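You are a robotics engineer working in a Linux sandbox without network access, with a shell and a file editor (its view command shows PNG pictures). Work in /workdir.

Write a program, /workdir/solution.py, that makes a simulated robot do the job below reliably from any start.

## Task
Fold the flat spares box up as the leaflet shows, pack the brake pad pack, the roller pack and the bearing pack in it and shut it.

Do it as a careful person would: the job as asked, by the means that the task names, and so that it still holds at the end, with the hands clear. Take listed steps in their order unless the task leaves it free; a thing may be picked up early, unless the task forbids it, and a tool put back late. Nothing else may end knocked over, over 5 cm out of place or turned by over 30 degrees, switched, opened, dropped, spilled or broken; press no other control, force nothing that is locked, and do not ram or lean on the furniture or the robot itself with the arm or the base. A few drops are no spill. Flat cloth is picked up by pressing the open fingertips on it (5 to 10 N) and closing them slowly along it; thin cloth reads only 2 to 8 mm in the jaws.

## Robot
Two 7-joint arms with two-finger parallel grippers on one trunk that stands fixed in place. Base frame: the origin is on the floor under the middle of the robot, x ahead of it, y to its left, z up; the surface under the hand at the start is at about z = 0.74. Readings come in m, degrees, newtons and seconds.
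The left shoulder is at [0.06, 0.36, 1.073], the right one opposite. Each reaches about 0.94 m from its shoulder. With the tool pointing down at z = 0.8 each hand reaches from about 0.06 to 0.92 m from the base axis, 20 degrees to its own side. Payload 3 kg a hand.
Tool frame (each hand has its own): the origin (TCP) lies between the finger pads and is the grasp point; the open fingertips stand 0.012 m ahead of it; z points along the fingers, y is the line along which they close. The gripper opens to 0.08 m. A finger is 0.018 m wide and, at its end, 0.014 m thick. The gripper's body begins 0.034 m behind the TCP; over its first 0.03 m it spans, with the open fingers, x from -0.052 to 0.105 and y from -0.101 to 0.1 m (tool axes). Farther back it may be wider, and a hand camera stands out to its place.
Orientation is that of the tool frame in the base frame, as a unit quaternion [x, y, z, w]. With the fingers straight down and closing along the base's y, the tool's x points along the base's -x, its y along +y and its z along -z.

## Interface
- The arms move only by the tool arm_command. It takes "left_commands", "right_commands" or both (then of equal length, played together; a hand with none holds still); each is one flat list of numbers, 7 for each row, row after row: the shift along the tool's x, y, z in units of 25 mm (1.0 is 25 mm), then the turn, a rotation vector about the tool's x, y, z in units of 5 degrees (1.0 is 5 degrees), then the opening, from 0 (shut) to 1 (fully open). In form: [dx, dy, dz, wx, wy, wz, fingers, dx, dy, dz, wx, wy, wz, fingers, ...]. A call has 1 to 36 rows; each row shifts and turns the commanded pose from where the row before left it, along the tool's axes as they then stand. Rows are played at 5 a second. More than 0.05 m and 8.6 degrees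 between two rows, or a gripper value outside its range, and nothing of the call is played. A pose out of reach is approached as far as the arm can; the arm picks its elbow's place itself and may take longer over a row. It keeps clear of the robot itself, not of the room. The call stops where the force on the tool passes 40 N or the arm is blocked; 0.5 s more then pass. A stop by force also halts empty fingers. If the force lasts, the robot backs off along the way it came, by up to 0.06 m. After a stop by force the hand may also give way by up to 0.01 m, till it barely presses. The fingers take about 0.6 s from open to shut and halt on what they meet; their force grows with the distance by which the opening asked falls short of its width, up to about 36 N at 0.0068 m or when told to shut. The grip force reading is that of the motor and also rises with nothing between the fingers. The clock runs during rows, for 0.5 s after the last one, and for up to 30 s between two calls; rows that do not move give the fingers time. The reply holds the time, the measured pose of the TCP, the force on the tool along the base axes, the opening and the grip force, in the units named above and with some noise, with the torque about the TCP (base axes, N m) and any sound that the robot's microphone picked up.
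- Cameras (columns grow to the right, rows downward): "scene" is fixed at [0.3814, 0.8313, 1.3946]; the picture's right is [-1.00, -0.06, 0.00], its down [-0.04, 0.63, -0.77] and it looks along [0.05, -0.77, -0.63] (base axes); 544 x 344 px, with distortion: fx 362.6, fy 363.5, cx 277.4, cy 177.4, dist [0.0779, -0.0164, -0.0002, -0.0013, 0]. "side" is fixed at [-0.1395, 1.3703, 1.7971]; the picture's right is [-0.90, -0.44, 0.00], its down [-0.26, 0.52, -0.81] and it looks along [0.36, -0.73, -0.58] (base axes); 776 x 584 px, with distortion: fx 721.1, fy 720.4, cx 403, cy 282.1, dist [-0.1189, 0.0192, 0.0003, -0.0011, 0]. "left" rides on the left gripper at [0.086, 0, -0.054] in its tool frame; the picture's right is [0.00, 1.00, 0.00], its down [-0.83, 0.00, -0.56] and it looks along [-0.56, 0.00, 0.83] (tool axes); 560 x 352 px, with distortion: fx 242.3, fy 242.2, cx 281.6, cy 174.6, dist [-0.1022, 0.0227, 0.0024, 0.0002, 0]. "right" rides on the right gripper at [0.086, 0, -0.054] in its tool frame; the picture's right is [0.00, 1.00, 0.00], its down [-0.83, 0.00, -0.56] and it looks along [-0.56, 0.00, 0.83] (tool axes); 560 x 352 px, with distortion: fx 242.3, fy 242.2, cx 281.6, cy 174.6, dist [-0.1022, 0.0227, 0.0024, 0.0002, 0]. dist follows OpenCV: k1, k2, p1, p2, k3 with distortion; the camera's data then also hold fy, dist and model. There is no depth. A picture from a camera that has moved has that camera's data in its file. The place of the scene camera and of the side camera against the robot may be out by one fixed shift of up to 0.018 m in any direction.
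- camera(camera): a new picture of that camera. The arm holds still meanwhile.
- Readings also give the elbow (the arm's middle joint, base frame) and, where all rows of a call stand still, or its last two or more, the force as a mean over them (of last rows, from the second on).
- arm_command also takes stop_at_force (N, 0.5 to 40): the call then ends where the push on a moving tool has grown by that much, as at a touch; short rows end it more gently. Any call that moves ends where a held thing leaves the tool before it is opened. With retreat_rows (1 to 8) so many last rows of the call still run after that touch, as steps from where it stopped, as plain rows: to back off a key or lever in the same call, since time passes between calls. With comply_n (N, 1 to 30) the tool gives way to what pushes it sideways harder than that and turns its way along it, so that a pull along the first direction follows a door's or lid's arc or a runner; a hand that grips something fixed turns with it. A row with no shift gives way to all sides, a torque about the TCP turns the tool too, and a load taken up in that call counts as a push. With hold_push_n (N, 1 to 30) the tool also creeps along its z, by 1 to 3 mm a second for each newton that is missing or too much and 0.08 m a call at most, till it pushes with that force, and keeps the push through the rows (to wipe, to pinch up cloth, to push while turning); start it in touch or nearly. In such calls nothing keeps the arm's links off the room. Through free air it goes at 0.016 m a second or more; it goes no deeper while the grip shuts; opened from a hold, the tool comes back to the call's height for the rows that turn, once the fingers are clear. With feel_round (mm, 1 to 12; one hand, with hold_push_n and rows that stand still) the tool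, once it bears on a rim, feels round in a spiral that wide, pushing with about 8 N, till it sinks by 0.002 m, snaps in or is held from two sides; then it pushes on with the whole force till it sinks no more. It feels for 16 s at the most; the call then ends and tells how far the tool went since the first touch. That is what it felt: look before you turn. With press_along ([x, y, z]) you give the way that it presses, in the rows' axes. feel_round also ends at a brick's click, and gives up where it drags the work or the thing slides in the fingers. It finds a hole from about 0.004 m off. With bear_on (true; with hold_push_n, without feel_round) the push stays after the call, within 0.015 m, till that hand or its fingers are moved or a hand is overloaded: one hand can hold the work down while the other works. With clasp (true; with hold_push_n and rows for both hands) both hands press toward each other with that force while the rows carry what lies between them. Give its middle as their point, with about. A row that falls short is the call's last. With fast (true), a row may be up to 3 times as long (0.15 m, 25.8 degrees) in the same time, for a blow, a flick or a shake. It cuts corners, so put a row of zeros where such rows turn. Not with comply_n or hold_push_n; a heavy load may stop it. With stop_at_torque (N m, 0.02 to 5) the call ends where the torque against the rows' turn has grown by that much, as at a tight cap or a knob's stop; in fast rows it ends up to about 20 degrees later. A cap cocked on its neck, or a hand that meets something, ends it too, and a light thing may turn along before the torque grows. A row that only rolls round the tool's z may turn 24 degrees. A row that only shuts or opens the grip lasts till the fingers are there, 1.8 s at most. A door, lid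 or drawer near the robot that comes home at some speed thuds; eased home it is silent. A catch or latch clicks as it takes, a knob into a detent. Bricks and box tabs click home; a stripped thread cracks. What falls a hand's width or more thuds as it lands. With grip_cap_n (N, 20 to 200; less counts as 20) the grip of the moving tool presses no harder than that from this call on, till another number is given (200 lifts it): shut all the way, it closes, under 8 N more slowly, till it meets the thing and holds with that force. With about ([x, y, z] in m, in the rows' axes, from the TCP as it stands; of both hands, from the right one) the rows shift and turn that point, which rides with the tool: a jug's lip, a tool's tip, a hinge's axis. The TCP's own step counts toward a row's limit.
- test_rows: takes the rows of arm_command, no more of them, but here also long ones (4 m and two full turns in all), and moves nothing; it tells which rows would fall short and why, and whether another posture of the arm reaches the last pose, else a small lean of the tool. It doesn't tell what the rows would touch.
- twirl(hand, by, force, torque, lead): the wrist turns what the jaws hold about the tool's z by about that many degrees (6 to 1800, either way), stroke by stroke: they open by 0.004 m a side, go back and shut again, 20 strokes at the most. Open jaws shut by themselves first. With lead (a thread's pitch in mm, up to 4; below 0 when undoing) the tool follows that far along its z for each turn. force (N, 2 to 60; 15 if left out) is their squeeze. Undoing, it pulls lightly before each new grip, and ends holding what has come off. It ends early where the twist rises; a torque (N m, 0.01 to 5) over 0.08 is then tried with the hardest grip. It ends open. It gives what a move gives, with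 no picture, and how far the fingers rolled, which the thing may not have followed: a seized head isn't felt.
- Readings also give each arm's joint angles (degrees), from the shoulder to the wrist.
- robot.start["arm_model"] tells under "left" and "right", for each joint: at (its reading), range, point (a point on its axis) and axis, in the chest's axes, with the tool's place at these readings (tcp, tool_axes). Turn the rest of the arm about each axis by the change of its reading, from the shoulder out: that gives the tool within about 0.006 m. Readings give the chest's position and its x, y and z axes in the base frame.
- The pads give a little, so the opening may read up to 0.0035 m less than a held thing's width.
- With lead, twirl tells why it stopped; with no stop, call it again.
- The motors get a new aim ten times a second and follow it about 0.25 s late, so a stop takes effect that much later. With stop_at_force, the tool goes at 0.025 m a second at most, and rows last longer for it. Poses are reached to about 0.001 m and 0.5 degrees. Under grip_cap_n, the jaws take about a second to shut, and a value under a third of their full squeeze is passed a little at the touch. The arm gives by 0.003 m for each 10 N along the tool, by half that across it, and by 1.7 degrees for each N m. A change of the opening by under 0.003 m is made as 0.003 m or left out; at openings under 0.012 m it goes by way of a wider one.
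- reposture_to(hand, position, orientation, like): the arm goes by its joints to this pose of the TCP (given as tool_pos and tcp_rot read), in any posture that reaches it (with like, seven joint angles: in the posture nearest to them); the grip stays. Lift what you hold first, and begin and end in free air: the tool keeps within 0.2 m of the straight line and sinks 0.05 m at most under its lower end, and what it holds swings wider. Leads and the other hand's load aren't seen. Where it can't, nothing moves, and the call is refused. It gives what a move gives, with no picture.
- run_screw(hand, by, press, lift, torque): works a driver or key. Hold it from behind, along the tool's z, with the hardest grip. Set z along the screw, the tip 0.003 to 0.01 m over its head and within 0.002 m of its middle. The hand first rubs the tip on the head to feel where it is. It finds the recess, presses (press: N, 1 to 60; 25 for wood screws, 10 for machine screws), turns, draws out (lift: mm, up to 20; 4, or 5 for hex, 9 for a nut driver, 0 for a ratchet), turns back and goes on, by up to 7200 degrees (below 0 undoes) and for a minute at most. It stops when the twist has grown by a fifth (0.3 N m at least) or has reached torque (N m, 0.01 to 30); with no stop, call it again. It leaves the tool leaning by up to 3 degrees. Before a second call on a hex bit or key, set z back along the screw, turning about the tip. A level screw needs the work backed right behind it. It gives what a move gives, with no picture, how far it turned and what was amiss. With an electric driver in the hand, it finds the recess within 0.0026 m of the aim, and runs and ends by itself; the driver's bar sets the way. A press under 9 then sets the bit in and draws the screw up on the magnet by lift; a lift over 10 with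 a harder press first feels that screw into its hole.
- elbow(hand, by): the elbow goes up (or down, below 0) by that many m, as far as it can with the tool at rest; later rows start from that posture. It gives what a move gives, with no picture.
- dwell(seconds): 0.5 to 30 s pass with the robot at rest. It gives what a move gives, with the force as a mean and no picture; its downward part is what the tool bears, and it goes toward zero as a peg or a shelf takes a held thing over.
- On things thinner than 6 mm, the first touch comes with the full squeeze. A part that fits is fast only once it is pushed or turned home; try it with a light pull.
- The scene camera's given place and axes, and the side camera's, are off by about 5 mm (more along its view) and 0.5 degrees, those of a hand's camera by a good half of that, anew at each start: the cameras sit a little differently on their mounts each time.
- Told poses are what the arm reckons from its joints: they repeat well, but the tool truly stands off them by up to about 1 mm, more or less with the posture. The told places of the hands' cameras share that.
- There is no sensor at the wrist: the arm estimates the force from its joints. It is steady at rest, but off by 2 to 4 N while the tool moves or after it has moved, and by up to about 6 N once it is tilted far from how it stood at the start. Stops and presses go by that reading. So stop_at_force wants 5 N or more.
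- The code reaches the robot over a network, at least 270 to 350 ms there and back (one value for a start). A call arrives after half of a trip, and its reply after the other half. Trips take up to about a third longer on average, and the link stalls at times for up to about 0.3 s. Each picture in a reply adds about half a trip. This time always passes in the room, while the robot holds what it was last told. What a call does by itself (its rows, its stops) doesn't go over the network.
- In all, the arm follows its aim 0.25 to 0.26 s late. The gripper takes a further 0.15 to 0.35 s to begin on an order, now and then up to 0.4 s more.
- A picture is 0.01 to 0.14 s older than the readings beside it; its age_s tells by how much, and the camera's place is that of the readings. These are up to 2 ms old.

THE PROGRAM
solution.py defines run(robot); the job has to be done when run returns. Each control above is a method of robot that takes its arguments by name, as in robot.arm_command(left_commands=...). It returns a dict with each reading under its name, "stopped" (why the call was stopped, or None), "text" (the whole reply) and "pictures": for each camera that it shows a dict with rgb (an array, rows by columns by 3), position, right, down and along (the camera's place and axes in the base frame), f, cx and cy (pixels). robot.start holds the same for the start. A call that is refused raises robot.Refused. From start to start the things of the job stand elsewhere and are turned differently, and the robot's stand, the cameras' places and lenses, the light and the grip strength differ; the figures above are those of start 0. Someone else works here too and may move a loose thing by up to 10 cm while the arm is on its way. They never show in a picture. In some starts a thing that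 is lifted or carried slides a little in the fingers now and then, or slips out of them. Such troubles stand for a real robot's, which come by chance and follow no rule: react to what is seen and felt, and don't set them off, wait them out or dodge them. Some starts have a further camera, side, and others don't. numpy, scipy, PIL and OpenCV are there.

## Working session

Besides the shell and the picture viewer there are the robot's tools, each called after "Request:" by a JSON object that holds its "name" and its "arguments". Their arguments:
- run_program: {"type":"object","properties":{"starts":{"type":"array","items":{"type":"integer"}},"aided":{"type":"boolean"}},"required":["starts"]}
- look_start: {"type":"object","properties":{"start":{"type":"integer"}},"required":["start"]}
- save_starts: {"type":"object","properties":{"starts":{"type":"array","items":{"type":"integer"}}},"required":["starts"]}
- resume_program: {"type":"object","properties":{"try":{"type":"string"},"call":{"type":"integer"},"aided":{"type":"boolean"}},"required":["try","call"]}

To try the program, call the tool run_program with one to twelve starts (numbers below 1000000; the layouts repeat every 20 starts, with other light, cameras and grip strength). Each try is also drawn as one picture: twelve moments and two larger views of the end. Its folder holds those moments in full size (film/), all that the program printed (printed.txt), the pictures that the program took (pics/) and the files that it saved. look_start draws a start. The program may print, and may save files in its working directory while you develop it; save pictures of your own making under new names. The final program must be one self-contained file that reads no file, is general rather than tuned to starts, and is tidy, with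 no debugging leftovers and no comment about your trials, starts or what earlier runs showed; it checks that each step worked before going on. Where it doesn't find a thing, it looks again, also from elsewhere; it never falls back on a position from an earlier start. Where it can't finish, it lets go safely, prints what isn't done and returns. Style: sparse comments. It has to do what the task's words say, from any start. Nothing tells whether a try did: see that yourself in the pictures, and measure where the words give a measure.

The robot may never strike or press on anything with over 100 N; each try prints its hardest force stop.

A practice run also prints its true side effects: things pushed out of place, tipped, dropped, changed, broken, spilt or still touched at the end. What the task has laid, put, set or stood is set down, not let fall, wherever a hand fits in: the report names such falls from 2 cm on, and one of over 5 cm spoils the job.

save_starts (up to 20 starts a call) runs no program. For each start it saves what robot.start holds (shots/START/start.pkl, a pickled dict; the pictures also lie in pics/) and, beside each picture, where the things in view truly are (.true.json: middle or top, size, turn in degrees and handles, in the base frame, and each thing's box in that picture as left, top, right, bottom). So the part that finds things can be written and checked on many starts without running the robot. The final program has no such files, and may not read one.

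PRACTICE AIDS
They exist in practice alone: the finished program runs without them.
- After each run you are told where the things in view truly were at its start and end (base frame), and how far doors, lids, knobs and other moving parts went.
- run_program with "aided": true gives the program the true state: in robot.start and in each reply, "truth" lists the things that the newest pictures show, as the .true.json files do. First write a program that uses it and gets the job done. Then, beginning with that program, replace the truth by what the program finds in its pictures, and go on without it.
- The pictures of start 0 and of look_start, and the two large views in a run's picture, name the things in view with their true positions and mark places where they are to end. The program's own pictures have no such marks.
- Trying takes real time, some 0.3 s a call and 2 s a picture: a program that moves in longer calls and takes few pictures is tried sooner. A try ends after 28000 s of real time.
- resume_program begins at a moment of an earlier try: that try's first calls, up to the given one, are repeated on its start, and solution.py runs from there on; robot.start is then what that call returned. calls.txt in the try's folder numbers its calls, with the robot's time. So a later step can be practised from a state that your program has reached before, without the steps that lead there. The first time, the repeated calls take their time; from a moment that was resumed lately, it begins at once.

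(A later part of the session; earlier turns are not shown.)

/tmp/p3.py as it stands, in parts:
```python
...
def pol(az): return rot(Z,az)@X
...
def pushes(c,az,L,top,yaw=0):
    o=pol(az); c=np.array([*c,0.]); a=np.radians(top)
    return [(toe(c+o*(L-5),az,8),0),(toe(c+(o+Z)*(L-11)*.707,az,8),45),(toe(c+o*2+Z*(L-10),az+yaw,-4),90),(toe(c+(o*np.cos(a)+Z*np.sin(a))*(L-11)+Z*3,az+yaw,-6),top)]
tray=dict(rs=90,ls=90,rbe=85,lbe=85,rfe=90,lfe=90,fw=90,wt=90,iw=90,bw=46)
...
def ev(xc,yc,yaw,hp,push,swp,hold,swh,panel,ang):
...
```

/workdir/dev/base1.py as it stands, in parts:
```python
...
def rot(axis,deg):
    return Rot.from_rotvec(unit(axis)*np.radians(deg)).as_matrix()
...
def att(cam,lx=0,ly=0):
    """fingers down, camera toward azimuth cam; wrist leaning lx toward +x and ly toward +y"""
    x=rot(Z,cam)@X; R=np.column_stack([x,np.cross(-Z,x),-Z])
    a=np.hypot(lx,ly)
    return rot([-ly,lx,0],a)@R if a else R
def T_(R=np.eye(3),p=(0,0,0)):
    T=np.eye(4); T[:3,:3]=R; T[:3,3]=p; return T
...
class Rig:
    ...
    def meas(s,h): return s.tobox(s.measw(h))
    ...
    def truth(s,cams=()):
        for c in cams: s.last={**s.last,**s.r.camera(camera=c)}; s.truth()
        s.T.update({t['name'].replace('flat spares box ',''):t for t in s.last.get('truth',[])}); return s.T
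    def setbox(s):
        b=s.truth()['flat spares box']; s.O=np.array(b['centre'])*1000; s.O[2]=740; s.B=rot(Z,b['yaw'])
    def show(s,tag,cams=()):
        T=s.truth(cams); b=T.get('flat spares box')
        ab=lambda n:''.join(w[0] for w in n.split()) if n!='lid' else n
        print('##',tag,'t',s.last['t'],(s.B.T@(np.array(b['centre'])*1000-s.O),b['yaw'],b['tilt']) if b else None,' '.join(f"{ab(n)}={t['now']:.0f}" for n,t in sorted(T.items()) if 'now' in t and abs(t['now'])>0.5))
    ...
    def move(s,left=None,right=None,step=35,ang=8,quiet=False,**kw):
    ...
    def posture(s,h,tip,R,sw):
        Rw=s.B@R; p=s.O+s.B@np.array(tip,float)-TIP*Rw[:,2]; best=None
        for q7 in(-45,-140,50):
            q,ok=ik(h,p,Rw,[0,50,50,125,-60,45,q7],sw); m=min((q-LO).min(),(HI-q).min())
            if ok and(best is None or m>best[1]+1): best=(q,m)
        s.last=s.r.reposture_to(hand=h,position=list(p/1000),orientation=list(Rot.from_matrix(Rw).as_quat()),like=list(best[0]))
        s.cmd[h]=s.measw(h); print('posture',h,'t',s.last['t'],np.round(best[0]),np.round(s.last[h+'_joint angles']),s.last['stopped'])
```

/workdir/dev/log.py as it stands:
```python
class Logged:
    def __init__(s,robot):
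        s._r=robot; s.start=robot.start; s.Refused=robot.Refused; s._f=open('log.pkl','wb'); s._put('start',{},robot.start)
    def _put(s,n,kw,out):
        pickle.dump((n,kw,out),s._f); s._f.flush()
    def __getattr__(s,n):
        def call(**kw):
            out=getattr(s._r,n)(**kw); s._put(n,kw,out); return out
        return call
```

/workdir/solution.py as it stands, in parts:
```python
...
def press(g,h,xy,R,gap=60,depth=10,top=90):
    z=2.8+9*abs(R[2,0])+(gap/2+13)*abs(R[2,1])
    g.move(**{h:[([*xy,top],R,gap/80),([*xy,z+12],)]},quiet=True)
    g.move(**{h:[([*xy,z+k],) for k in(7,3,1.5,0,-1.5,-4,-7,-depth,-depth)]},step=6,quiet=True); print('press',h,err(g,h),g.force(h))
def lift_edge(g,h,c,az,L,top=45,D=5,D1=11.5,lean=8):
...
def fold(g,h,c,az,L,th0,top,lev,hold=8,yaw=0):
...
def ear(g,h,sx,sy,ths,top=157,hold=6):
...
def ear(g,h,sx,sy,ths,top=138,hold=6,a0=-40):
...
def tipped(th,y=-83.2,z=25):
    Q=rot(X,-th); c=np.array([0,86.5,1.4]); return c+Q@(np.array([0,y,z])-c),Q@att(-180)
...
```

View /workdir/start0/pics/000_side.png

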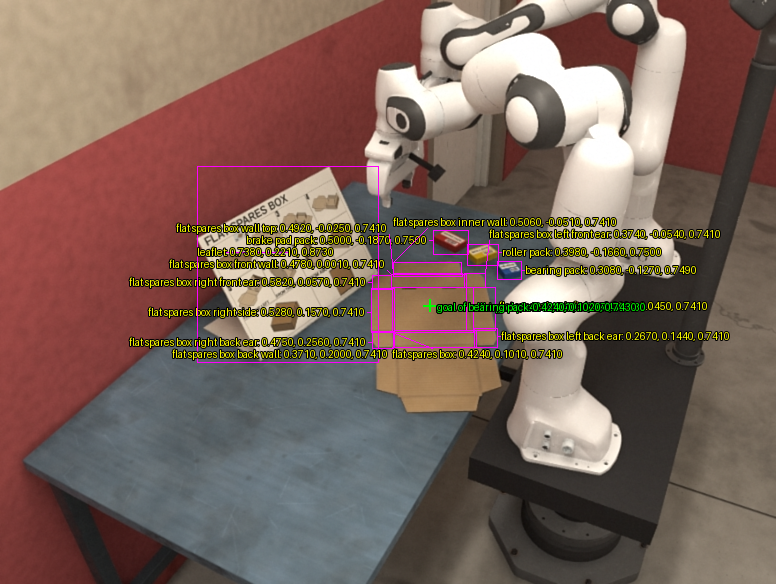

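```bash
cd /workdir; cat > dev/fold4.py <<'E'
def reear(g):
    g.move(left=[(g.meas('left')[0]+[0,0,10],),([0,170,130],att(90),0.6)],right=[([0,-83.2,90],att(-180),0.4)],quiet=True); g.setbox()
    g.move(right=[tipped(0),(None,None,0),(None,),(None,),(None,)],quiet=True)
    g.move(right=[(None,None,0.4),(None,),(None,),([0,-83.2,90],),([0,-160,130],att(-90))],quiet=True)
    ear(g,'left',1,1,90,157,a0=50); g.setbox(); ear(g,'left',-1,1,90,157,a0=50); g.setbox()
def drag(g,y):
    g.move(left=[([60,300,150],att(90),0)],right=[([0,-83.2,90],att(-180),0.4)],quiet=True); g.setbox()
    g.move(right=[tipped(0),(None,None,0),(None,),(None,),(None,)],quiet=True)
    d=g.B.T@np.array([0,y-g.O[1],0]); g.move(right=[(tipped(0)[0]+Z*1,),(tipped(0)[0]+Z*1+d,),(tipped(0)[0]+d,)],step=12,quiet=True); g.show('dragged',['left','right']); g.setbox()
    g.move(right=[(None,None,0.4),(None,),(None,),([0,-83.2,110],),([-60,100,200],att(-165))],quiet=True)
def wings(g,top=140):
    g.setbox()
    g.posture('left',[60,290,200],att(0,0,0),60); g.posture('right',[-160,215,220],att(-170,0,0),30)
    press(g,'left',[45,255],att(0,20,12)); g.setbox()
    lev=lift_edge(g,'right',[-87.5,225],180,45.5); g.setbox(); fold(g,'right',[-87.5,225],180,45.5,g.truth()['left lid wing']['now']-4,top,lev,yaw=15)
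    g.move(left=[([45,255,25],),([150,260,90],att(0),0)],quiet=True); g.setbox()
    press(g,'right',[-42,215],att(-165,-14,-12)); g.setbox()
    lev=lift_edge(g,'left',[87.5,255],0,45.5); g.setbox(); fold(g,'left',[87.5,255],0,45.5,g.truth()['right lid wing']['now']-4,top,lev)
    g.move(right=[([-42,215,25],),([-42,170,130],)],quiet=True); g.setbox(); g.show('wings',['left','right','side'])
E
cat > /tmp/e.py <<'E'
def run(robot):
    g=Rig(Logged(robot)); g.show('start',['left','right','side']); g.setbox()
    g.cmd['left']=(g.cmd['left'][0]-[0,0,7.8],g.cmd['left'][1])
    reear(g); drag(g,-40); wings(g)
E
cat dev/base1.py dev/log.py dev/fold[1-4].py /tmp/e.py > solution.py; cat dev/model.py | head -150; cat /tmp/p3.py; cat dev/clr.py
```

```text
"""Offline kinematic + collision model (mm). Only for planning; built from my own measurements."""
import numpy as np, pickle, cv2, mujoco
from scipy.spatial.transform import Rotation as Rot
from scipy.spatial import ConvexHull
X,Y,Z=np.eye(3)
def unit(v):
    v=np.asarray(v,float); return v/np.linalg.norm(v)
def rot(axis,deg): return Rot.from_rotvec(unit(axis)*np.radians(deg)).as_matrix()
def T_(R=np.eye(3),p=(0,0,0)):
    T=np.eye(4); T[:3,:3]=R; T[:3,3]=p; return T
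def dh(a,d,al,th):
    ca,sa,c,s=np.cos(al),np.sin(al),np.cos(th),np.sin(th)
    return np.array([[c,-s,0,a],[s*ca,c*ca,-sa,-d*sa],[s*sa,c*sa,ca,d*ca],[0,0,0,1]])
H=np.pi/2
DH=[(0,0,0),(0,0,-H),(0,316,H),(82.5,0,H),(-82.5,384,-H),(0,0,H),(88,0,H)]
LO=np.array([-164,-99,-164,6,-164,-33,-209.]); HI=np.array([164,99,164,174,164,179,119.])
def panda(q): return np.radians([q[0],q[1],q[2],-q[3],q[4],180-q[5],q[6]+45])
HAND=T_(rot(Z,135),[0,0,207]); MIR=np.diag([1.,-1,1,1])
SH={'left':np.array([60,360,1073.]),'right':np.array([60,-360,1073.])}
def frames(h,q):
    T=T_(p=SH['right']); F=[]
    for (a,d,al),th in zip(DH,panda(q)): T=T@dh(a,d,al,th); F.append(T)
    F.append(T@HAND)
    return [MIR@f@MIR for f in F] if h=='left' else F
def swivel(h,F):
    """0: elbow up, positive: outward"""
    w=unit(F[4][:3,3]-SH[h]); e=F[3][:3,3]-SH[h]; u=unit(Z-w*w[2]); o=np.cross(u,w)*(1 if h=='left' else -1)
    return np.degrees(np.arctan2(e@o,e@u))
def ik(h,p,R,q0,sw=None,it=60):
    q=np.array(q0,float); s=-1 if h=='left' else 1; sg=s*np.array([1,1,1,-1,1,-1,1])
    for k in range(it):
        F=frames(h,q); T=F[-1]
        e=np.r_[(p-T[:3,3])/300,Rot.from_matrix(R@T[:3,:3].T).as_rotvec()]
        J=np.array([np.r_[np.cross(f[:3,2],T[:3,3]-f[:3,3])/300,f[:3,2]]*g for f,g in zip(F[:7],sg)]).T
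        if sw is not None:
            s0=swivel(h,F); js=[(swivel(h,frames(h,q+0.01*np.eye(7)[i]))-s0)/0.01 if i<4 else 0 for i in range(7)]
            J=np.vstack([J,np.array(js)*0.3]); e=np.r_[e,0.3*np.radians((sw-s0+180)%360-180)]
        if np.abs(e).max()<2e-4: break
        dq=np.degrees(J.T@np.linalg.solve(J@J.T+1e-4*np.eye(len(e)),e)); dq*=min(1,15/np.abs(dq).max())
        q=np.clip(q+dq,LO,HI)
    return q,np.abs(e).max()<2e-3
def cyl(a,b,r,n=12):
    a,b=np.array(a,float),np.array(b,float); d=unit(b-a); u=unit(np.cross(d,[0.3,0.5,0.8])); v=np.cross(d,u)
    t=np.arange(n)*2*np.pi/n; c=(np.cos(t)[:,None]*u+np.sin(t)[:,None]*v)*r
    return np.vstack([a+c,b+c])
def boxp(x,y,z): return np.array([[a,b,c] for a in x for b in y for c in z],float)
def cat(*a): return np.vstack(a)
# (name, frame index, points)
def arm_shapes(h):
    S=[('sh',1,cyl([0,0,-100],[0,0,100],62)),('upper',2,cyl([0,0,-280],[0,0,-40],60)),
       ('elb',3,cyl([0,0,-100],[0,0,100],58)),('elb2',2,cat(cyl([0,0,-110],[0,0,-60],58),cyl([82,0,0],[82,100,0],55))),
       ('fore0',3,cat(cyl([0,0,0],[0,0,100],55),cyl([-82,80,0],[-82,125,0],57))),('fore',4,cat(cyl([0,0,-265],[0,0,-200],57),cyl([0,25,-150],[0,25,-140],45))),
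       ('plate',4,cat(cyl([0,30,-170],[0,30,-160],42),cyl([0,60,0],[0,112,0],46))),('w5',4,cyl([0,25,0],[0,125,0],52)),
       ('w6',5,cat(cyl([0,0,-35],[0,0,50],48),cyl([88,-30,0],[88,40,0],44))),('w6b',5,cyl([88,-52,0],[88,80,0],45)),
       ('l7',6,cyl([0,0,52],[0,0,92],44)),('l7b',6,cyl([0,0,90],[0,0,107],32)),
       ('grip',6,boxp([30,92],[-22,22],[62,92])@rot(Z,45).T),
       ('body',7,cat(boxp([-20,20],[-97,97],[-35]),boxp([-27,27],[-102,102],[-47]),boxp([-31,31],[-60,60],[-95]),boxp([-20,20],[-97,97],[-112]))),
       ('cable',7,boxp([-6,6],[-95,95],[-128,-110])),
       ('block',7,boxp([-52,-30],[-18,18],[-45,-90])),
       ('cam',7,boxp([-14,14],[-20,20],[-28,0])@np.array([[.827,0,.562],[0,1,0],[-.562,0,.827]])+[86,0,-54]),
       ('stalk',7,cyl([30,0,-97],[90,0,-72],6,6))]
    F=cat(boxp([-9,9],[0,13.5],[12]),boxp([-10.5,10.5],[0,26],[-22,-40]))
    if h=='left': S=[(n,i,P*[1,-1,1]) for n,i,P in S]
    return S+[('f1',8,F),('f2',9,F*[1,-1,1])]
# box: name, parent, hinge point, axis, outline (flat frame)
def mir(P): return [(-x,y) for x,y in P]
def sym(P): return P+mir(P)[::-1]
EAR=[(94.5,83.5),(143.3,83.5),(143.3,122),(132.5,142.5),(94.5,142.5)]
WING=[(87.5,146),(96,147.5),(106,153),(115,163),(133,196),(133,279),(87.5,296.5)]
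PAN=[('base',None,None,None,sym([(91.5,-86.5),(91.5,86.5)])),
 ('rs','base',(91.5,0),-Y,[(91.5,-83.5),(145,-83.5),(145,83.5),(91.5,83.5)]),
 ('ls','base',(-91.5,0),Y,mir([(91.5,-83.5),(145,-83.5),(145,83.5),(91.5,83.5)])),
 ('rbe','rs',(0,83.5),X,EAR),('lbe','ls',(0,83.5),X,mir(EAR)),
 ('rfe','rs',(0,-83.5),-X,[(x,-y) for x,y in EAR]),('lfe','ls',(0,-83.5),-X,[(-x,-y) for x,y in EAR]),
 ('fw','base',(0,-86.5),-X,sym([(92.5,-86.5),(92.5,-139.8)])),
 ('wt','fw',(0,-139.8),-X,sym([(88,-139.8),(88,-146.5)])),
 ('iw','wt',(0,-146.5),-X,sym([(88,-146.5),(86,-198.5)])),
 ('bw','base',(0,86.5),X,sym([(92.5,86.5),(92.5,139.5)])),
 ('lid','bw',(0,139.5),X,sym([(88,139.5),(88,303.5)])),
 ('rlw','lid',(87.5,0),-Y,WING),('llw','lid',(-87.5,0),Y,mir(WING)),
 ('lf','lid',(0,303.5),X,sym([(82.5,303.5),(71,348.5)]))]
TH=2.8
def panel_T(ang,TB=np.eye(4)):
    T={}
    for n,par,hp,ax,_ in PAN:
        if par is None: T[n]=TB; continue
        R=rot(ax,ang.get(n,0)); c=np.array([*hp,TH/2]); T[n]=T[par]@T_(R,c-R@c)
    return T
def panel_pts(o): return np.array([[x,y,z] for x,y in o for z in(0,TH)],float)
def leaflet_pts():
    return cat(boxp([-210,210],[-96],[0]),boxp([-210,210],[38,44],[265]),boxp([-100,100],[96],[0]))
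from scipy.optimize import nnls
def cdist(A,B):
    c=A.mean(0); A=A-c; B=B-c; w=1e5
    M=np.zeros((5,len(A)+len(B))); M[:3,:len(A)]=A.T; M[:3,len(A):]=-B.T; M[3,:len(A)]=w; M[4,len(A):]=w
    x,_=nnls(M,[0,0,0,w,w],maxiter=500); return float(np.linalg.norm(M[:3]@x))
class World:
    def __init__(s):
        s.shapes=[(h[0]+'.'+n,h,i,P) for h in('left','right') for n,i,P in arm_shapes(h)]
        s.shapes+=[('B.'+p[0],'box',p[0],panel_pts(p[4])) for p in PAN]
        s.shapes+=[('E.leaflet','leaf',0,leaflet_pts()),('E.table','table',0,boxp([260,1100],[-450,900],[700,740]))]
        s.hull=[ConvexHull(x[3]) for x in s.shapes]
        xml='<mujoco><asset>'+''.join(f'<mesh name="m{i}" vertex="{" ".join("%.5f"%v for v in (x[3]/1000).ravel())}"/>' for i,x in enumerate(s.shapes))+'</asset><worldbody>'
        xml+=''.join(f'<body mocap="true"><geom type="mesh" mesh="m{i}"/></body>' for i in range(len(s.shapes)))+'</worldbody></mujoco>'
        s.m=mujoco.MjModel.from_xml_string(xml); s.d=mujoco.MjData(s.m); s.names=[x[0] for x in s.shapes]
    def set(s,q,gap,ang,TB,TL):
        F={}
        for h in q:
            f=frames(h,q[h]); F[h]=f+[f[7]@T_(p=[0,gap[h]/2,0]),f[7]@T_(p=[0,-gap[h]/2,0])]
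        F['box']=panel_T(ang,TB); F['leaf']=[TL]; F['table']=[np.eye(4)]
        s.T=[F[x[1]][x[2]] for x in s.shapes]
        s.d.mocap_pos[:]=[T[:3,3]/1000 for T in s.T]; s.d.mocap_quat[:]=np.roll(Rot.from_matrix([T[:3,:3] for T in s.T]).as_quat(),1,axis=1)
        mujoco.mj_kinematics(s.m,s.d)
    def dists(s,A,B,lim=60):
        out=[]; gp=s.d.geom_xpos; rb=s.m.geom_rbound
        for i,a in enumerate(s.names):
            if a[0] not in A: continue
            for j,b in enumerate(s.names):
                if b[0] not in B or np.linalg.norm(gp[i]-gp[j])-rb[i]-rb[j]>lim/1000: continue
                d=cdist(s.world(i),s.world(j))
                if d<lim-1e-3: out.append((round(d,1),a,b))
        return sorted(out)
    def world(s,i): return s.shapes[i][3]@s.T[i][:3,:3].T+s.T[i][:3,3]
    def render(s,eye,at,f=900,size=(640,480),skip=()):
        W,Hh=size; al=unit(np.array(at,float)-eye); r=unit(np.cross(al,Z if abs(al[2])<0.99 else X)); dn=np.cross(al,r)
        img=np.full((Hh,W,3),225,np.uint8); zb=np.zeros((Hh,W)); U,V=np.meshgrid((np.arange(W)-W/2)/f,(np.arange(Hh)-Hh/2)/f); C=np.array([r,dn,al]); idb=np.full((Hh,W),-1)
        for i,n in enumerate(s.names):
            if n in skip or n[2:] in skip: continue
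            P=(s.world(i)-eye)@C.T
            if P[:,2].min()<20: continue
            uv=P[:,:2]/P[:,2:]*f+[W/2,Hh/2]; col=np.array({'l':(150,200,255),'r':(255,170,170),'B':(215,165,100),'E':(170,190,170)}[n[0]])
            for t,eq in zip(s.hull[i].simplices,s.hull[i].equations):
                nn=C@s.T[i][:3,:3]@eq[:3]; dd=nn@P[t[0]]
                if dd>=0: continue
                x0,y0=np.maximum(np.floor(uv[t].min(0)).astype(int),0); x1,y1=np.minimum(np.ceil(uv[t].max(0)).astype(int)+1,[W,Hh])
                if x1<=x0 or y1<=y0: continue
                m=np.zeros((y1-y0,x1-x0),np.uint8); cv2.fillConvexPoly(m,np.round((uv[t]-[x0,y0])*16).astype(np.int32),1,8,4)
                iz=np.minimum((nn[0]*U[y0:y1,x0:x1]+nn[1]*V[y0:y1,x0:x1]+nn[2])/dd,1/P[t,2].min()); k=(m>0)&(iz>zb[y0:y1,x0:x1])
                zb[y0:y1,x0:x1][k]=iz[k]; img[y0:y1,x0:x1][k]=col*(0.62+0.38*nn@unit([-0.4,-0.7,-0.6])); idb[y0:y1,x0:x1][k]=i
        e=(idb!=np.roll(idb,1,0))|(idb!=np.roll(idb,1,1)); img[e]=40
        return img
import sys; sys.path.insert(0,'/workdir/dev')
from plan import *
import itertools
def pol(az): return rot(Z,az)@X
def toe(P,az,lean,side=0):
    R=att(az,*(-pol(az)[:2]*lean+pol(az+90)[:2]*side)); return np.array(P,float)+9*R[:,0],R
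def pushes(c,az,L,top,yaw=0):
    o=pol(az); c=np.array([*c,0.]); a=np.radians(top)
    return [(toe(c+o*(L-5),az,8),0),(toe(c+(o+Z)*(L-11)*.707,az,8),45),(toe(c+o*2+Z*(L-10),az+yaw,-4),90),(toe(c+(o*np.cos(a)+Z*np.sin(a))*(L-11)+Z*3,az+yaw,-6),top)]
tray=dict(rs=90,ls=90,rbe=85,lbe=85,rfe=90,lfe=90,fw=90,wt=90,iw=90,bw=46)
def TBt(x,y,yaw,th=46):
    R=rot(X,-th); c=np.array([0,86.5,1.4]); return T_(rot(Z,yaw),[x,y,740]),T_(rot(Z,yaw),[x,y,740])@T_(R,c-R@c)
Q={}
def sol(h,TB,tip,R,sw,key):
    p=TB[:3,:3]@np.array(tip,float)+TB[:3,3]-12*(TB[:3,:3]@R)[:,2]
    if key in Q:
        q,ok=ik(h,p,TB[:3,:3]@R,Q[key],sw,15)
        if ok: Q[key]=q; return q
    b=solve(h,TB,tip,R,sw)
    if b: Q[key]=b[0]; return b[0]
def ev(xc,yc,yaw,hp,push,swp,hold,swh,panel,ang):
    TB,TT=TBt(xc,yc,yaw); hh='left' if hp=='right' else 'right'; res=[]
    qh=sol(hh,TB,*hold,swh,(hh,'h',panel))
    if qh is None: return None
    for (p,R),th in push:
        qp=sol(hp,TB,p,R,swp,(hp,'p',panel))
        if qp is None: return None
        W.set({hh:qh,hp:qp},{hh:60,hp:0},{**tray,**ang,panel:th},TT,T_(rot(Z,-90),[xc+225+96,200,740]))
        a=W.dists('l','r',60); b=[d for d in W.dists('lr','B',15) if d[1][2:] not in('f1','f2')]; e=[d for d in W.dists('lr','E',30) if '.f' not in d[1]]
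        res.append((a[0] if a else (60,),b[0] if b else (15,),e[0] if e else (30,),(round(min((q-LO).min() if 0 else min((q-LO).min(),(HI-q).min()) for q in(qh,qp))),)))
    return [min(r[k] for r in res) for k in range(4)]
if __name__=='__main__':
  for yc,yaw,swh,swp,lx,ly in itertools.product((0,-50),(0,),(20,55,75),(10,40),(14,22),(0,12)):
    print(yc,yaw,swh,swp,lx,ly,*[ev(xc,yc,yaw,'right',pushes((-87.5,225),180,45.5,140,15),swp,([45,255,3],att(0,lx,ly)),swh,'llw',{'rlw':85}) for xc in(400,)])
import sys; sys.path.insert(0,'/workdir/dev')
from plan import *
from rd import read
L=read(sys.argv[1]); lim=float(sys.argv[2]) if len(sys.argv)>2 else 25
for i,(n,kw,o) in enumerate(L):
    if 'left_joint angles' not in o: continue
    q={h:o[h+'_joint angles'] for h in('left','right')}
    W.set(q,{h:o[h+'_finger_gap']*1000 for h in q},{},T_(p=[0,0,-500]),T_(p=[2000,0,0]))
    d=W.dists('l','r',lim)
    if d: print(i,o['t'],d[:3],[round(swivel(h,frames(h,q[h]))) for h in q])
```

Request:
{"name": "resume_program", "arguments": {"try": "040_start2", "call": 97, "aided": true}}

```text
start 2: the program ran to its end; ended at 440 s after 49 calls; force stops 0; side effects: none; picture: runs/044_start2/film.png
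truly, at the start (base frame, m): flat spares box middle [0.449, 0.109, 0.741], turned -1.0 degrees; brake pad pack middle [0.438, -0.238, 0.75], turned -107.0 degrees; flat spares box inside top [0.449, 0.111, 0.743], turned -1.0 degrees; roller pack middle [0.619, -0.097, 0.75], turned -84.0 degrees; bearing pack middle [0.553, -0.288, 0.749], turned -136.0 degrees; leaflet middle [0.822, 0.07, 0.873], turned -86.0 degrees; flat spares box right side middle [0.568, 0.108, 0.741], turned to 0.0 degrees (shut 90.0, open 0.0); flat spares box right back ear middle [0.569, 0.221, 0.741], turned to 0.0 degrees (shut 90.0, open 0.0); flat spares box right front ear middle [0.566, -0.004, 0.741], turned to -0.0 degrees (shut 90.0, open 0.0); flat spares box right lid wing middle [0.559, 0.333, 0.741], turned to 0.0 degrees (shut 90.0, open 0.0); flat spares box inner wall middle [0.448, -0.063, 0.741], turned to -0.0 degrees (shut 90.0, open 0.0); flat spares box back wall middle [0.451, 0.223, 0.741], turned to -0.0 degrees (shut 90.0, open 0.0); flat spares box wall top middle [0.448, -0.034, 0.741], turned to -0.0 degrees (shut 90.0, open 0.0); flat spares box front wall middle [0.448, -0.004, 0.741], turned to -0.0 degrees (shut 90.0, open 0.0); flat spares box lid middle [0.452, 0.331, 0.741], turned to 0.0 degrees (shut 90.0, open 0.0); flat spares box left front ear middle [0.33, -0.002, 0.741], turned to -0.0 degrees (shut 90.0, open 0.0)
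truly, at the end (base frame, m): flat spares box middle [0.458, -0.037, 0.742], turned 4.0 degrees; brake pad pack middle [0.438, -0.238, 0.75], turned -107.0 degrees; flat spares box inside top [0.458, -0.035, 0.743], turned 4.0 degrees; roller pack middle [0.619, -0.097, 0.75], turned -84.0 degrees; bearing pack middle [0.553, -0.288, 0.749], turned -136.0 degrees; flat spares box right lid wing middle [0.534, 0.193, 0.762], turned to 82.5 degrees (shut 90.0, open 0.0); flat spares box left back ear middle [0.39, 0.047, 0.768], turned to 80.5 degrees (shut 90.0, open 0.0); flat spares box lid middle [0.444, 0.184, 0.741], turned to 0.0 degrees (shut 90.0, open 0.0); flat spares box back wall middle [0.451, 0.076, 0.742], turned to -0.0 degrees (shut 90.0, open 0.0); flat spares box left lid wing middle [0.337, 0.18, 0.743], turned to 3.8 degrees (shut 90.0, open 0.0); flat spares box lid flap middle [0.438, 0.287, 0.742], turned to 0.2 degrees (shut 90.0, open 0.0); flat spares box right back ear middle [0.515, 0.055, 0.768], turned to 81.2 degrees (shut 90.0, open 0.0); flat spares box left side middle [0.367, -0.043, 0.768], turned to 89.9 degrees (shut 90.0, open 0.0); flat spares box right side middle [0.55, -0.031, 0.768], turned to 89.9 degrees (shut 90.0, open 0.0); flat spares box wall top middle [0.464, -0.12, 0.795], turned to 85.7 degrees (shut 90.0, open 0.0); flat spares box inner wall middle [0.464, -0.116, 0.769], turned to 93.5 degrees (shut 90.0, open 0.0)
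truly, parts that move: flat spares box right side turns from 90 (shut) to 0 (open) degrees: 0 at the start, 0 to 89.9 on the way, 89.9 at the end; flat spares box right back ear turns from 90 (shut) to 0 (open) degrees: 0 at the start, 0 to 105.7 on the way, 81.2 at the end; flat spares box right front ear turns from 90 (shut) to 0 (open) degrees: -0 at the start, -0 to 89.6 on the way, 89.6 at the end; flat spares box right lid wing turns from 90 (shut) to 0 (open) degrees: 0 at the start, 0 to 139.6 on the way, 82.5 at the end; flat spares box inner wall turns from 90 (shut) to 0 (open) degrees: -0 at the start, -0 to 94 on the way, 93.5 at the end; flat spares box back wall turns from 90 (shut) to 0 (open) degrees: -0 at the start, -0.2 to -0 on the way, -0 at the end; flat spares box wall top turns from 90 (shut) to 0 (open) degrees: -0 at the start, -0 to 87.4 on the way, 85.7 at the end; flat spares box front wall turns from 90 (shut) to 0 (open) degrees: -0 at the start, -0 to 89.6 on the way, 89.6 at the end
## start t 294.3 (array([450., 113., 742.]), 0.0, 0) fw=90 iw=92 lbe=80 rbe=81 rs=90 wt=87
## pinched -0.3 t 321.3 (array([ -9., -34.,   1.]), -5.0, 0) fw=90 iw=92 lbe=80 ls=90 rbe=96 rs=90 wt=87
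## ear t 325.0 (array([-10., -35.,   1.]), -5.0, 0) fw=90 iw=92 lbe=80 ls=90 rbe=82 rs=90 wt=87
## pinched -0.3 t 339.5 (array([  8.9, -33.3,   1. ]), 0.0, 0) fw=90 iw=92 lbe=93 ls=90 rbe=81 rs=90 wt=87
## ear t 343.1 (array([ 10. , -34.3,   2. ]), 1.0, 0) fw=90 iw=92 lbe=81 ls=90 rbe=81 rs=90 wt=87
## dragged t 352.0 (array([ -1.4, -83. ,   2. ]), 1.0, 0) fw=90 iw=94 lbe=81 ls=90 rbe=81 rfe=90 rs=90 wt=86
posture left t 359.3 [ -79.   59.   97.  139.  -63.   71. -121.] [ -79.   58.   97.  139.  -63.   70. -122.] None
posture right t 361.2 [  2.  31.  71. 117. -36.  57.  80.] [  4.  29.  69. 117. -33.  56.  78.] None
press left [ 0.3 -0.3  7. ] [-4.8 -1.3 21.5]
lift right lev 0.1 2.0958589149558122 1.1036743834354183 [-2.7 -1.4  4.2] end 0.2
## top t 378.0 (array([9. , 0.8, 2. ]), 2.0, 0) fw=90 iw=93 lbe=81 llw=4 ls=90 rbe=81 rfe=90 rs=90 wt=86
## set t 380.0 (array([9. , 0.8, 2. ]), 2.0, 0) fw=90 iw=93 lbe=81 llw=4 ls=90 rbe=81 rfe=90 rs=90 wt=86
## top t 386.8 (array([0., 0., 2.]), 2.0, 0) fw=90 iw=93 lbe=80 llw=4 ls=90 rbe=81 rfe=90 rs=90 wt=86
[-0.8 -0.7  0.2] [ 0.3  1.8 -0.6]
## set t 398.3 (array([0., 0., 2.]), 2.0, 0) fw=90 iw=94 lbe=80 llw=4 ls=90 rbe=81 rfe=90 rs=90 wt=86
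press right [-0.3 -0.1  7.8] [-1.  -3.3 16.8]
lift left lev 0.7 4.103167523215944 1.1137537182960386 [14.   2.2  3.4] end 6.5
## top t 416.5 (array([0., 1., 2.]), 3.0, 0) fw=90 iw=94 lbe=80 llw=4 ls=90 rbe=81 rfe=90 rlw=38 rs=90 wt=86
## set t 418.5 (array([1.1, 2. , 2. ]), 3.0, 0) fw=90 iw=94 lbe=80 llw=4 ls=90 rbe=81 rfe=90 rlw=14 rs=90 wt=86
## top t 424.7 (array([ 1. , -0.1,  2. ]), 4.0, 0) fw=90 iw=94 lbe=80 llw=4 ls=90 rbe=81 rfe=90 rlw=139 rs=90 wt=86
[ 0.5 -0.4  1.5] [1.8 1.6 3.9]
## set t 436.3 (array([1.1, 0.9, 2. ]), 4.0, 0) fw=90 iw=94 lbe=80 llw=4 ls=90 rbe=81 rfe=90 rlw=83 rs=90 wt=86
## wings t 438.2 (array([0., 0., 2.]), 4.0, 0) fw=90 iw=94 lbe=80 llw=4 ls=90 rbe=81 rfe=90 rlw=82 rs=90 wt=86
```

```bash
cd /workdir; cat dev/plan.py; cat > /tmp/p4.py <<'E'
import sys; sys.path.insert(0,'/tmp')
from p3 import *
import p3
p3.tray['bw']=0
p3.TBt=lambda x,y,yaw,th=0:(T_(rot(Z,yaw),[x,y,740]),)*2
def hold(az,lean): return att(az,*(pol(az)[:2]*lean))
for yc,az,lean,swh,swp,yh in itertools.product((-40,),(15,30,45),(16,22),(55,75),(30,),(235,)):
    print('near',yc,az,lean,swh,swp,yh,*[ev(xc,yc,0,'right',pushes((-87.5,220),180,45.5,140,15),swp,([45,yh,6],hold(az,lean)),swh,'llw',{}) for xc in(375,450,540)],sep=' ')
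for yc,az,lean,swh,swp,yh in itertools.product((-40,),(-165,-150,-135),(16,22),(30,),(60,),(235,)):
    print('far',yc,az,lean,swh,swp,yh,*[ev(xc,yc,0,'left',pushes((87.5,255),0,45.5,140,0),swp,([-35,yh,6],hold(az,lean)),swh,'rlw',{'llw':80}) for xc in(375,450,540)],sep=' ')
E
time python3 /tmp/p4.py
```

```text
import sys; sys.path.insert(0,'/workdir/dev')
from model import *
from PIL import Image
W=World()
def att(cam,lx=0,ly=0):
    x=rot(Z,cam)@X; R=np.column_stack([x,np.cross(-Z,x),-Z]); a=np.hypot(lx,ly)
    return rot([-ly,lx,0],a)@R if a else R
def solve(h,TB,tip,R,sw):
    Rw=TB[:3,:3]@R; p=TB[:3,:3]@np.array(tip,float)+TB[:3,3]-12*Rw[:,2]; best=None
    for q7 in(-45,-140,50):
        q,ok=ik(h,p,Rw,[60,40,-30,120,40,55,q7],sw)
        m=min((q-LO).min(),(HI-q).min())
        if ok and(best is None or m>best[1]+1): best=(q,m)
        if best and best[1]>15: break
    return best
def check(TB,L,R,ang={},TL=T_(rot(Z,-90),[715,250,740]),show=None,tag='',nb=3):
    """L,R: (tip,att,gap,swivel)"""
    q={}; gap={}
    for h,a in(('left',L),('right',R)):
        b=solve(h,TB,a[0],a[1],a[3])
        if b is None: print(tag,h,'no IK'); return
        q[h]=b[0]; gap[h]=a[2]
    W.set(q,gap,ang,TB,TL)
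    print(tag,'qL',np.round(q['left']).astype(int),'qR',np.round(q['right']).astype(int)); print('    arms',W.dists('l','r',80)[:2],'env',[d for d in W.dists('lr','E',40) if '.f' not in d[1] or 'leaf' in d[2]][:2],'box',[d for d in W.dists('lr','B',15) if d[1][2:] not in('f1','f2')][:nb])
    if show is not None: show.append(views(TB))
def views(TB):
    c=TB[:3,3]+[0,0,80]
    return np.hstack([W.render(c+e,c,f=900,size=(520,440),skip=('sh','upper','E.table','E.leaflet')) for e in([1000,0,350],[100,1000,350],[-10,0,1200])])
def save(show): Image.fromarray(np.vstack(show)).save('/tmp/a.png')
near -40 15 16 55 30 235 [(12.5, 'l.w5', 'r.w6b'), (15,), (30,), (24,)] [(4.0, 'l.w5', 'r.w6b'), (15,), (30,), (34,)] [(0.0, 'l.w5', 'r.w6'), (15,), (30,), (32,)]
near -40 15 16 75 30 235 [(19.3, 'l.w5', 'r.w6b'), (15,), (30,), (20,)] [(11.4, 'l.w5', 'r.w6b'), (15,), (30,), (18,)] [(0.0, 'l.w5', 'r.w6b'), (15,), (30,), (16,)]
near -40 15 22 55 30 235 [(25.2, 'l.w5', 'r.w6b'), (15,), (23.3, 'l.cam', 'E.table'), (24,)] [(15.7, 'l.w5', 'r.w6b'), (15,), (23.3, 'l.cam', 'E.table'), (34,)] [(3.1, 'l.w5', 'r.w6b'), (15,), (23.3, 'l.cam', 'E.table'), (31,)]
near -40 15 22 75 30 235 [(33.9, 'l.w5', 'r.w6b'), (15,), (23.3, 'l.cam', 'E.table'), (19,)] [(26.1, 'l.w5', 'r.w6b'), (15,), (23.4, 'l.cam', 'E.table'), (17,)] [(13.7, 'l.w5', 'r.w6b'), (15,), (23.3, 'l.cam', 'E.table'), (15,)]
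near -40 30 16 55 30 235 [(15.5, 'l.w5', 'r.w6b'), (15,), (30,), (24,)] [(5.3, 'l.w5', 'r.w6b'), (15,), (30,), (34,)] [(0.0, 'l.w5', 'r.w6'), (15,), (30,), (32,)]
near -40 30 16 75 30 235 [(21.1, 'l.w5', 'r.w6b'), (15,), (30,), (20,)] [(12.5, 'l.w5', 'r.w6b'), (15,), (30,), (18,)] [(0.6, 'l.w5', 'r.w6b'), (15,), (30,), (16,)]
near -40 30 22 55 30 235 [(26.4, 'l.w5', 'r.w6b'), (15,), (23.3, 'l.cam', 'E.table'), (24,)] [(16.3, 'l.w5', 'r.w6b'), (15,), (23.3, 'l.cam', 'E.table'), (34,)] [(4.4, 'l.w5', 'r.w6b'), (15,), (23.3, 'l.cam', 'E.table'), (31,)]
near -40 30 22 75 30 235 [(36.0, 'l.w5', 'r.w6b'), (15,), (23.3, 'l.cam', 'E.table'), (19,)] [(26.7, 'l.w5', 'r.w6b'), (15,), (23.4, 'l.cam', 'E.table'), (17,)] [(15.5, 'l.w5', 'r.w6b'), (15,), (23.3, 'l.cam', 'E.table'), (15,)]
near -40 45 16 55 30 235 [(15.6, 'l.w5', 'r.w6b'), (15,), (30,), (24,)] [(4.7, 'l.w5', 'r.w6b'), (15,), (30,), (34,)] [(0.0, 'l.w5', 'r.w6'), (15,), (30,), (32,)]
near -40 45 16 75 30 235 [(20.5, 'l.w5', 'r.w6b'), (15,), (30,), (20,)] [(11.3, 'l.w5', 'r.w6b'), (15,), (30,), (18,)] [(0.8, 'l.w5', 'r.w6b'), (15,), (30,), (16,)]
near -40 45 22 55 30 235 [(25.5, 'l.w5', 'r.w6b'), (15,), (23.3, 'l.cam', 'E.table'), (24,)] [(15.1, 'l.w5', 'r.w6b'), (15,), (23.4, 'l.cam', 'E.table'), (34,)] [(4.6, 'l.w5', 'r.w6b'), (15,), (23.3, 'l.cam', 'E.table'), (32,)]
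near -40 45 22 75 30 235 [(33.8, 'l.w5', 'r.w6b'), (15,), (23.3, 'l.cam', 'E.table'), (19,)] [(25.2, 'l.w5', 'r.w6b'), (15,), (23.4, 'l.cam', 'E.table'), (17,)] [(14.9, 'l.w5', 'r.w6b'), (15,), (23.3, 'l.cam', 'E.table'), (15,)]
far -40 -165 16 30 60 235 [(17.4, 'l.w5', 'r.w6b'), (8.7, 'r.body', 'B.llw'), (30,), (17,)] [(7.1, 'l.w5', 'r.w6b'), (8.7, 'r.body', 'B.llw'), (30,), (27,)] [(0.0, 'l.w5', 'r.w6'), (8.7, 'r.body', 'B.llw'), (30,), (26,)]
far -40 -165 22 30 60 235 [(31.9, 'l.block', 'r.block'), (2.3, 'r.body', 'B.llw'), (30,), (9,)] [(27.1, 'l.w5', 'r.w6b'), (2.3, 'r.body', 'B.llw'), (23.3, 'r.cam', 'E.table'), (18,)] [(14.0, 'l.w5', 'r.w6b'), (2.3, 'r.body', 'B.llw'), (23.3, 'r.cam', 'E.table'), (26,)]
far -40 -150 16 30 60 235 [(22.7, 'l.block', 'r.block'), (0.0, 'r.body', 'B.llw'), (30,), (31,)] [(12.4, 'l.w5', 'r.w6b'), (0.0, 'r.body', 'B.llw'), (30,), (30,)] [(0.0, 'l.w5', 'r.w6b'), (0.0, 'r.body', 'B.llw'), (30,), (26,)]
far -40 -150 22 30 60 235 [(28.5, 'l.block', 'r.block'), (0.0, 'r.body', 'B.llw'), (24.4, 'r.cam', 'E.table'), (20,)] [(28.5, 'l.block', 'r.block'), (0.0, 'r.body', 'B.llw'), (23.3, 'r.cam', 'E.table'), (30,)] [(20.4, 'l.w5', 'r.w6b'), (0.0, 'r.body', 'B.llw'), (23.3, 'r.cam', 'E.table'), (26,)]
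far -40 -135 16 30 60 235 [(10.2, 'l.body', 'r.body'), (0.0, 'r.body', 'B.llw'), (30,), (33,)] [(10.2, 'l.body', 'r.body'), (0.0, 'r.body', 'B.llw'), (30,), (30,)] [(1.5, 'l.w5', 'r.w6b'), (0.0, 'r.body', 'B.llw'), (30,), (26,)]
far -40 -135 22 30 60 235 [(15.3, 'l.body', 'r.body'), (0.0, 'r.body', 'B.llw'), (23.3, 'r.cam', 'E.table'), (33,)] [(15.3, 'l.body', 'r.body'), (0.0, 'r.body', 'B.llw'), (23.3, 'r.cam', 'E.table'), (30,)] [(15.3, 'l.body', 'r.body'), (0.0, 'r.body', 'B.llw'), (23.3, 'r.cam', 'E.table'), (26,)]
real	0m3.261s
user	0m3.168s
sys	0m0.110s
```

```bash
cd /workdir; cat > /tmp/p4.py <<'E'
import sys; sys.path.insert(0,'/tmp')
from p3 import *
import p3
p3.tray['bw']=0
def TBt(x,y,yaw,th=0):
    R=rot(Z,yaw); T=T_(R,np.array([x,y,740])-R@[0,225,0]); return T,T
p3.TBt=TBt
def hold(az,lean): return att(az,*(pol(az)[:2]*lean))
f=lambda r:'-' if r is None else ' '.join('%.0f'%a[0]+(a[1]+a[2] if len(a)>1 and a[0]<12 else '') for a in r)
for yl,yaw,az,lean,swh,swp in itertools.product((185,130),(0,15,30),(10,),(20,),(60,),(30,)):
    print('near',yl,yaw,az,lean,swh,swp,*[f(ev(xc,yl,yaw,'right',pushes((-87.5,220),180,45.5,140,15),swp,([50,235,6],hold(az,lean)),swh,'llw',{})) for xc in(375,450,540)],sep=' | ')
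for yl,yaw,az,lean,swh,swp in itertools.product((185,130),(0,15,30),(-170,),(15,),(30,),(60,)):
    print('far',yl,yaw,az,lean,swh,swp,*[f(ev(xc,yl,yaw,'left',pushes((87.5,255),0,45.5,140,0),swp,([-35,235,6],hold(az,lean)),swh,'rlw',{'llw':80})) for xc in(375,450,540)],sep=' | ')
E
time python3 /tmp/p4.py; ls shots/0 shots/0/pics; cat shots/0/pics/*scene*.true.json | head -c 1500
```

```text
near | 185 | 0 | 10 | 20 | 60 | 30 | 26 15 27 24 | 18 15 27 31 | 4l.w5r.w6b 15 27 27
near | 185 | 15 | 10 | 20 | 60 | 30 | 43 15 27 33 | 34 15 27 31 | 23 15 27 28
near | 185 | 30 | 10 | 20 | 60 | 30 | 45 15 27 31 | 45 15 27 31 | 42 15 27 28
near | 130 | 0 | 10 | 20 | 60 | 30 | 33 15 27 22 | 22 15 27 30 | 9l.w5r.w6b 15 27 26
near | 130 | 15 | 10 | 20 | 60 | 30 | 45 15 27 33 | 40 15 27 30 | 29 15 27 27
near | 130 | 30 | 10 | 20 | 60 | 30 | 45 15 27 33 | 45 15 27 31 | 45 15 27 28
far | 185 | 0 | -170 | 15 | 30 | 60 | 12 13 30 14 | 2l.w5r.w6b 13 30 24 | 0l.w5r.l7 13 30 26
far | 185 | 15 | -170 | 15 | 30 | 60 | 26 13 30 27 | 24 13 30 31 | 9l.w5r.w6b 13 30 27
far | 185 | 30 | -170 | 15 | 30 | 60 | 26 13 30 26 | 26 13 30 32 | 26 13 30 29
far | 130 | 0 | -170 | 15 | 30 | 60 | 21 13 30 11 | 8l.w5r.w6b 13 30 21 | 0l.w5r.w6 13 30 26
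far | 130 | 15 | -170 | 15 | 30 | 60 | 26 13 30 23 | 26 13 30 30 | 16 13 30 27
far | 130 | 30 | -170 | 15 | 30 | 60 | 26 13 30 29 | 26 13 30 32 | 26 13 30 28
shots/0:
pics
start.pkl

shots/0/pics:
000_left.json
000_left.png
000_left.true.json
000_right.json
000_right.png
000_right.true.json
000_scene.json
000_scene.png
000_scene.true.json
000_side.json
000_side.png
000_side.true.json
{"time_s": 0.0, "things": [{"name": "flat spares box", "centre": [0.424, 0.101, 0.741], "size": [0.183, 0.173, 0.003], "yaw": 28.0, "tilt": 0, "foot_top_z": [0.74, 0.743], "box": [241, 165, 330, 224]}, {"name": "brake pad pack", "centre": [0.5, -0.187, 0.75], "size": [0.08, 0.05, 0.021], "yaw": 162.0, "tilt": 0, "foot_top_z": [0.74, 0.761], "box": [251, 122, 280, 139]}, {"name": "flat spares box inside", "top": [0.424, 0.102, 0.743], "size": [0.156, 0.136], "yaw": 28.0}, {"name": "roller pack", "centre": [0.398, -0.166, 0.75], "size": [0.068, 0.046, 0.02], "yaw": -122.0, "tilt": 0, "foot_top_z": [0.74, 0.76], "box": [285, 126, 308, 145]}, {"name": "bearing pack", "centre": [0.308, -0.127, 0.749], "size": [0.048, 0.048, 0.019], "yaw": -135.0, "tilt": 0, "foot_top_z": [0.74, 0.759], "box": [314, 135, 336, 151]}, {"name": "flat spares box right side", "centre": [0.528, 0.157, 0.741], "moves": "turns", "axis": [0.47, -0.88, 0.0], "pivot": [0.505, 0.144, 0.741], "now": 0.0, "shut_open": [90.0, 0.0], "box": [223, 183, 264, 230]}, {"name": "flat spares box right front ear", "centre": [0.582, 0.057, 0.741], "handles": [[0.589, 0.035, 0.741]], "moves": "turns", "axis": [-0.88, -0.47, 0.0], "pivot": [0.568, 0.084, 0.741], "now": -0.0, "shut_open": [90.0, 0.0], "box": [220, 171, 240, 188]}, {"name": "flat spares box front wall", "centre": [0.478, 0.001, 0.741], "moves": "turns", "axis": [-0.88, -0.47,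 0.0], "pivot": [0.465, 0.024, 0.741], "now": -0.0, "shut_open": [90.0, 0.0], "box": [2
real	0m2.399s
user	0m2.389s
sys	0m0.080s
```

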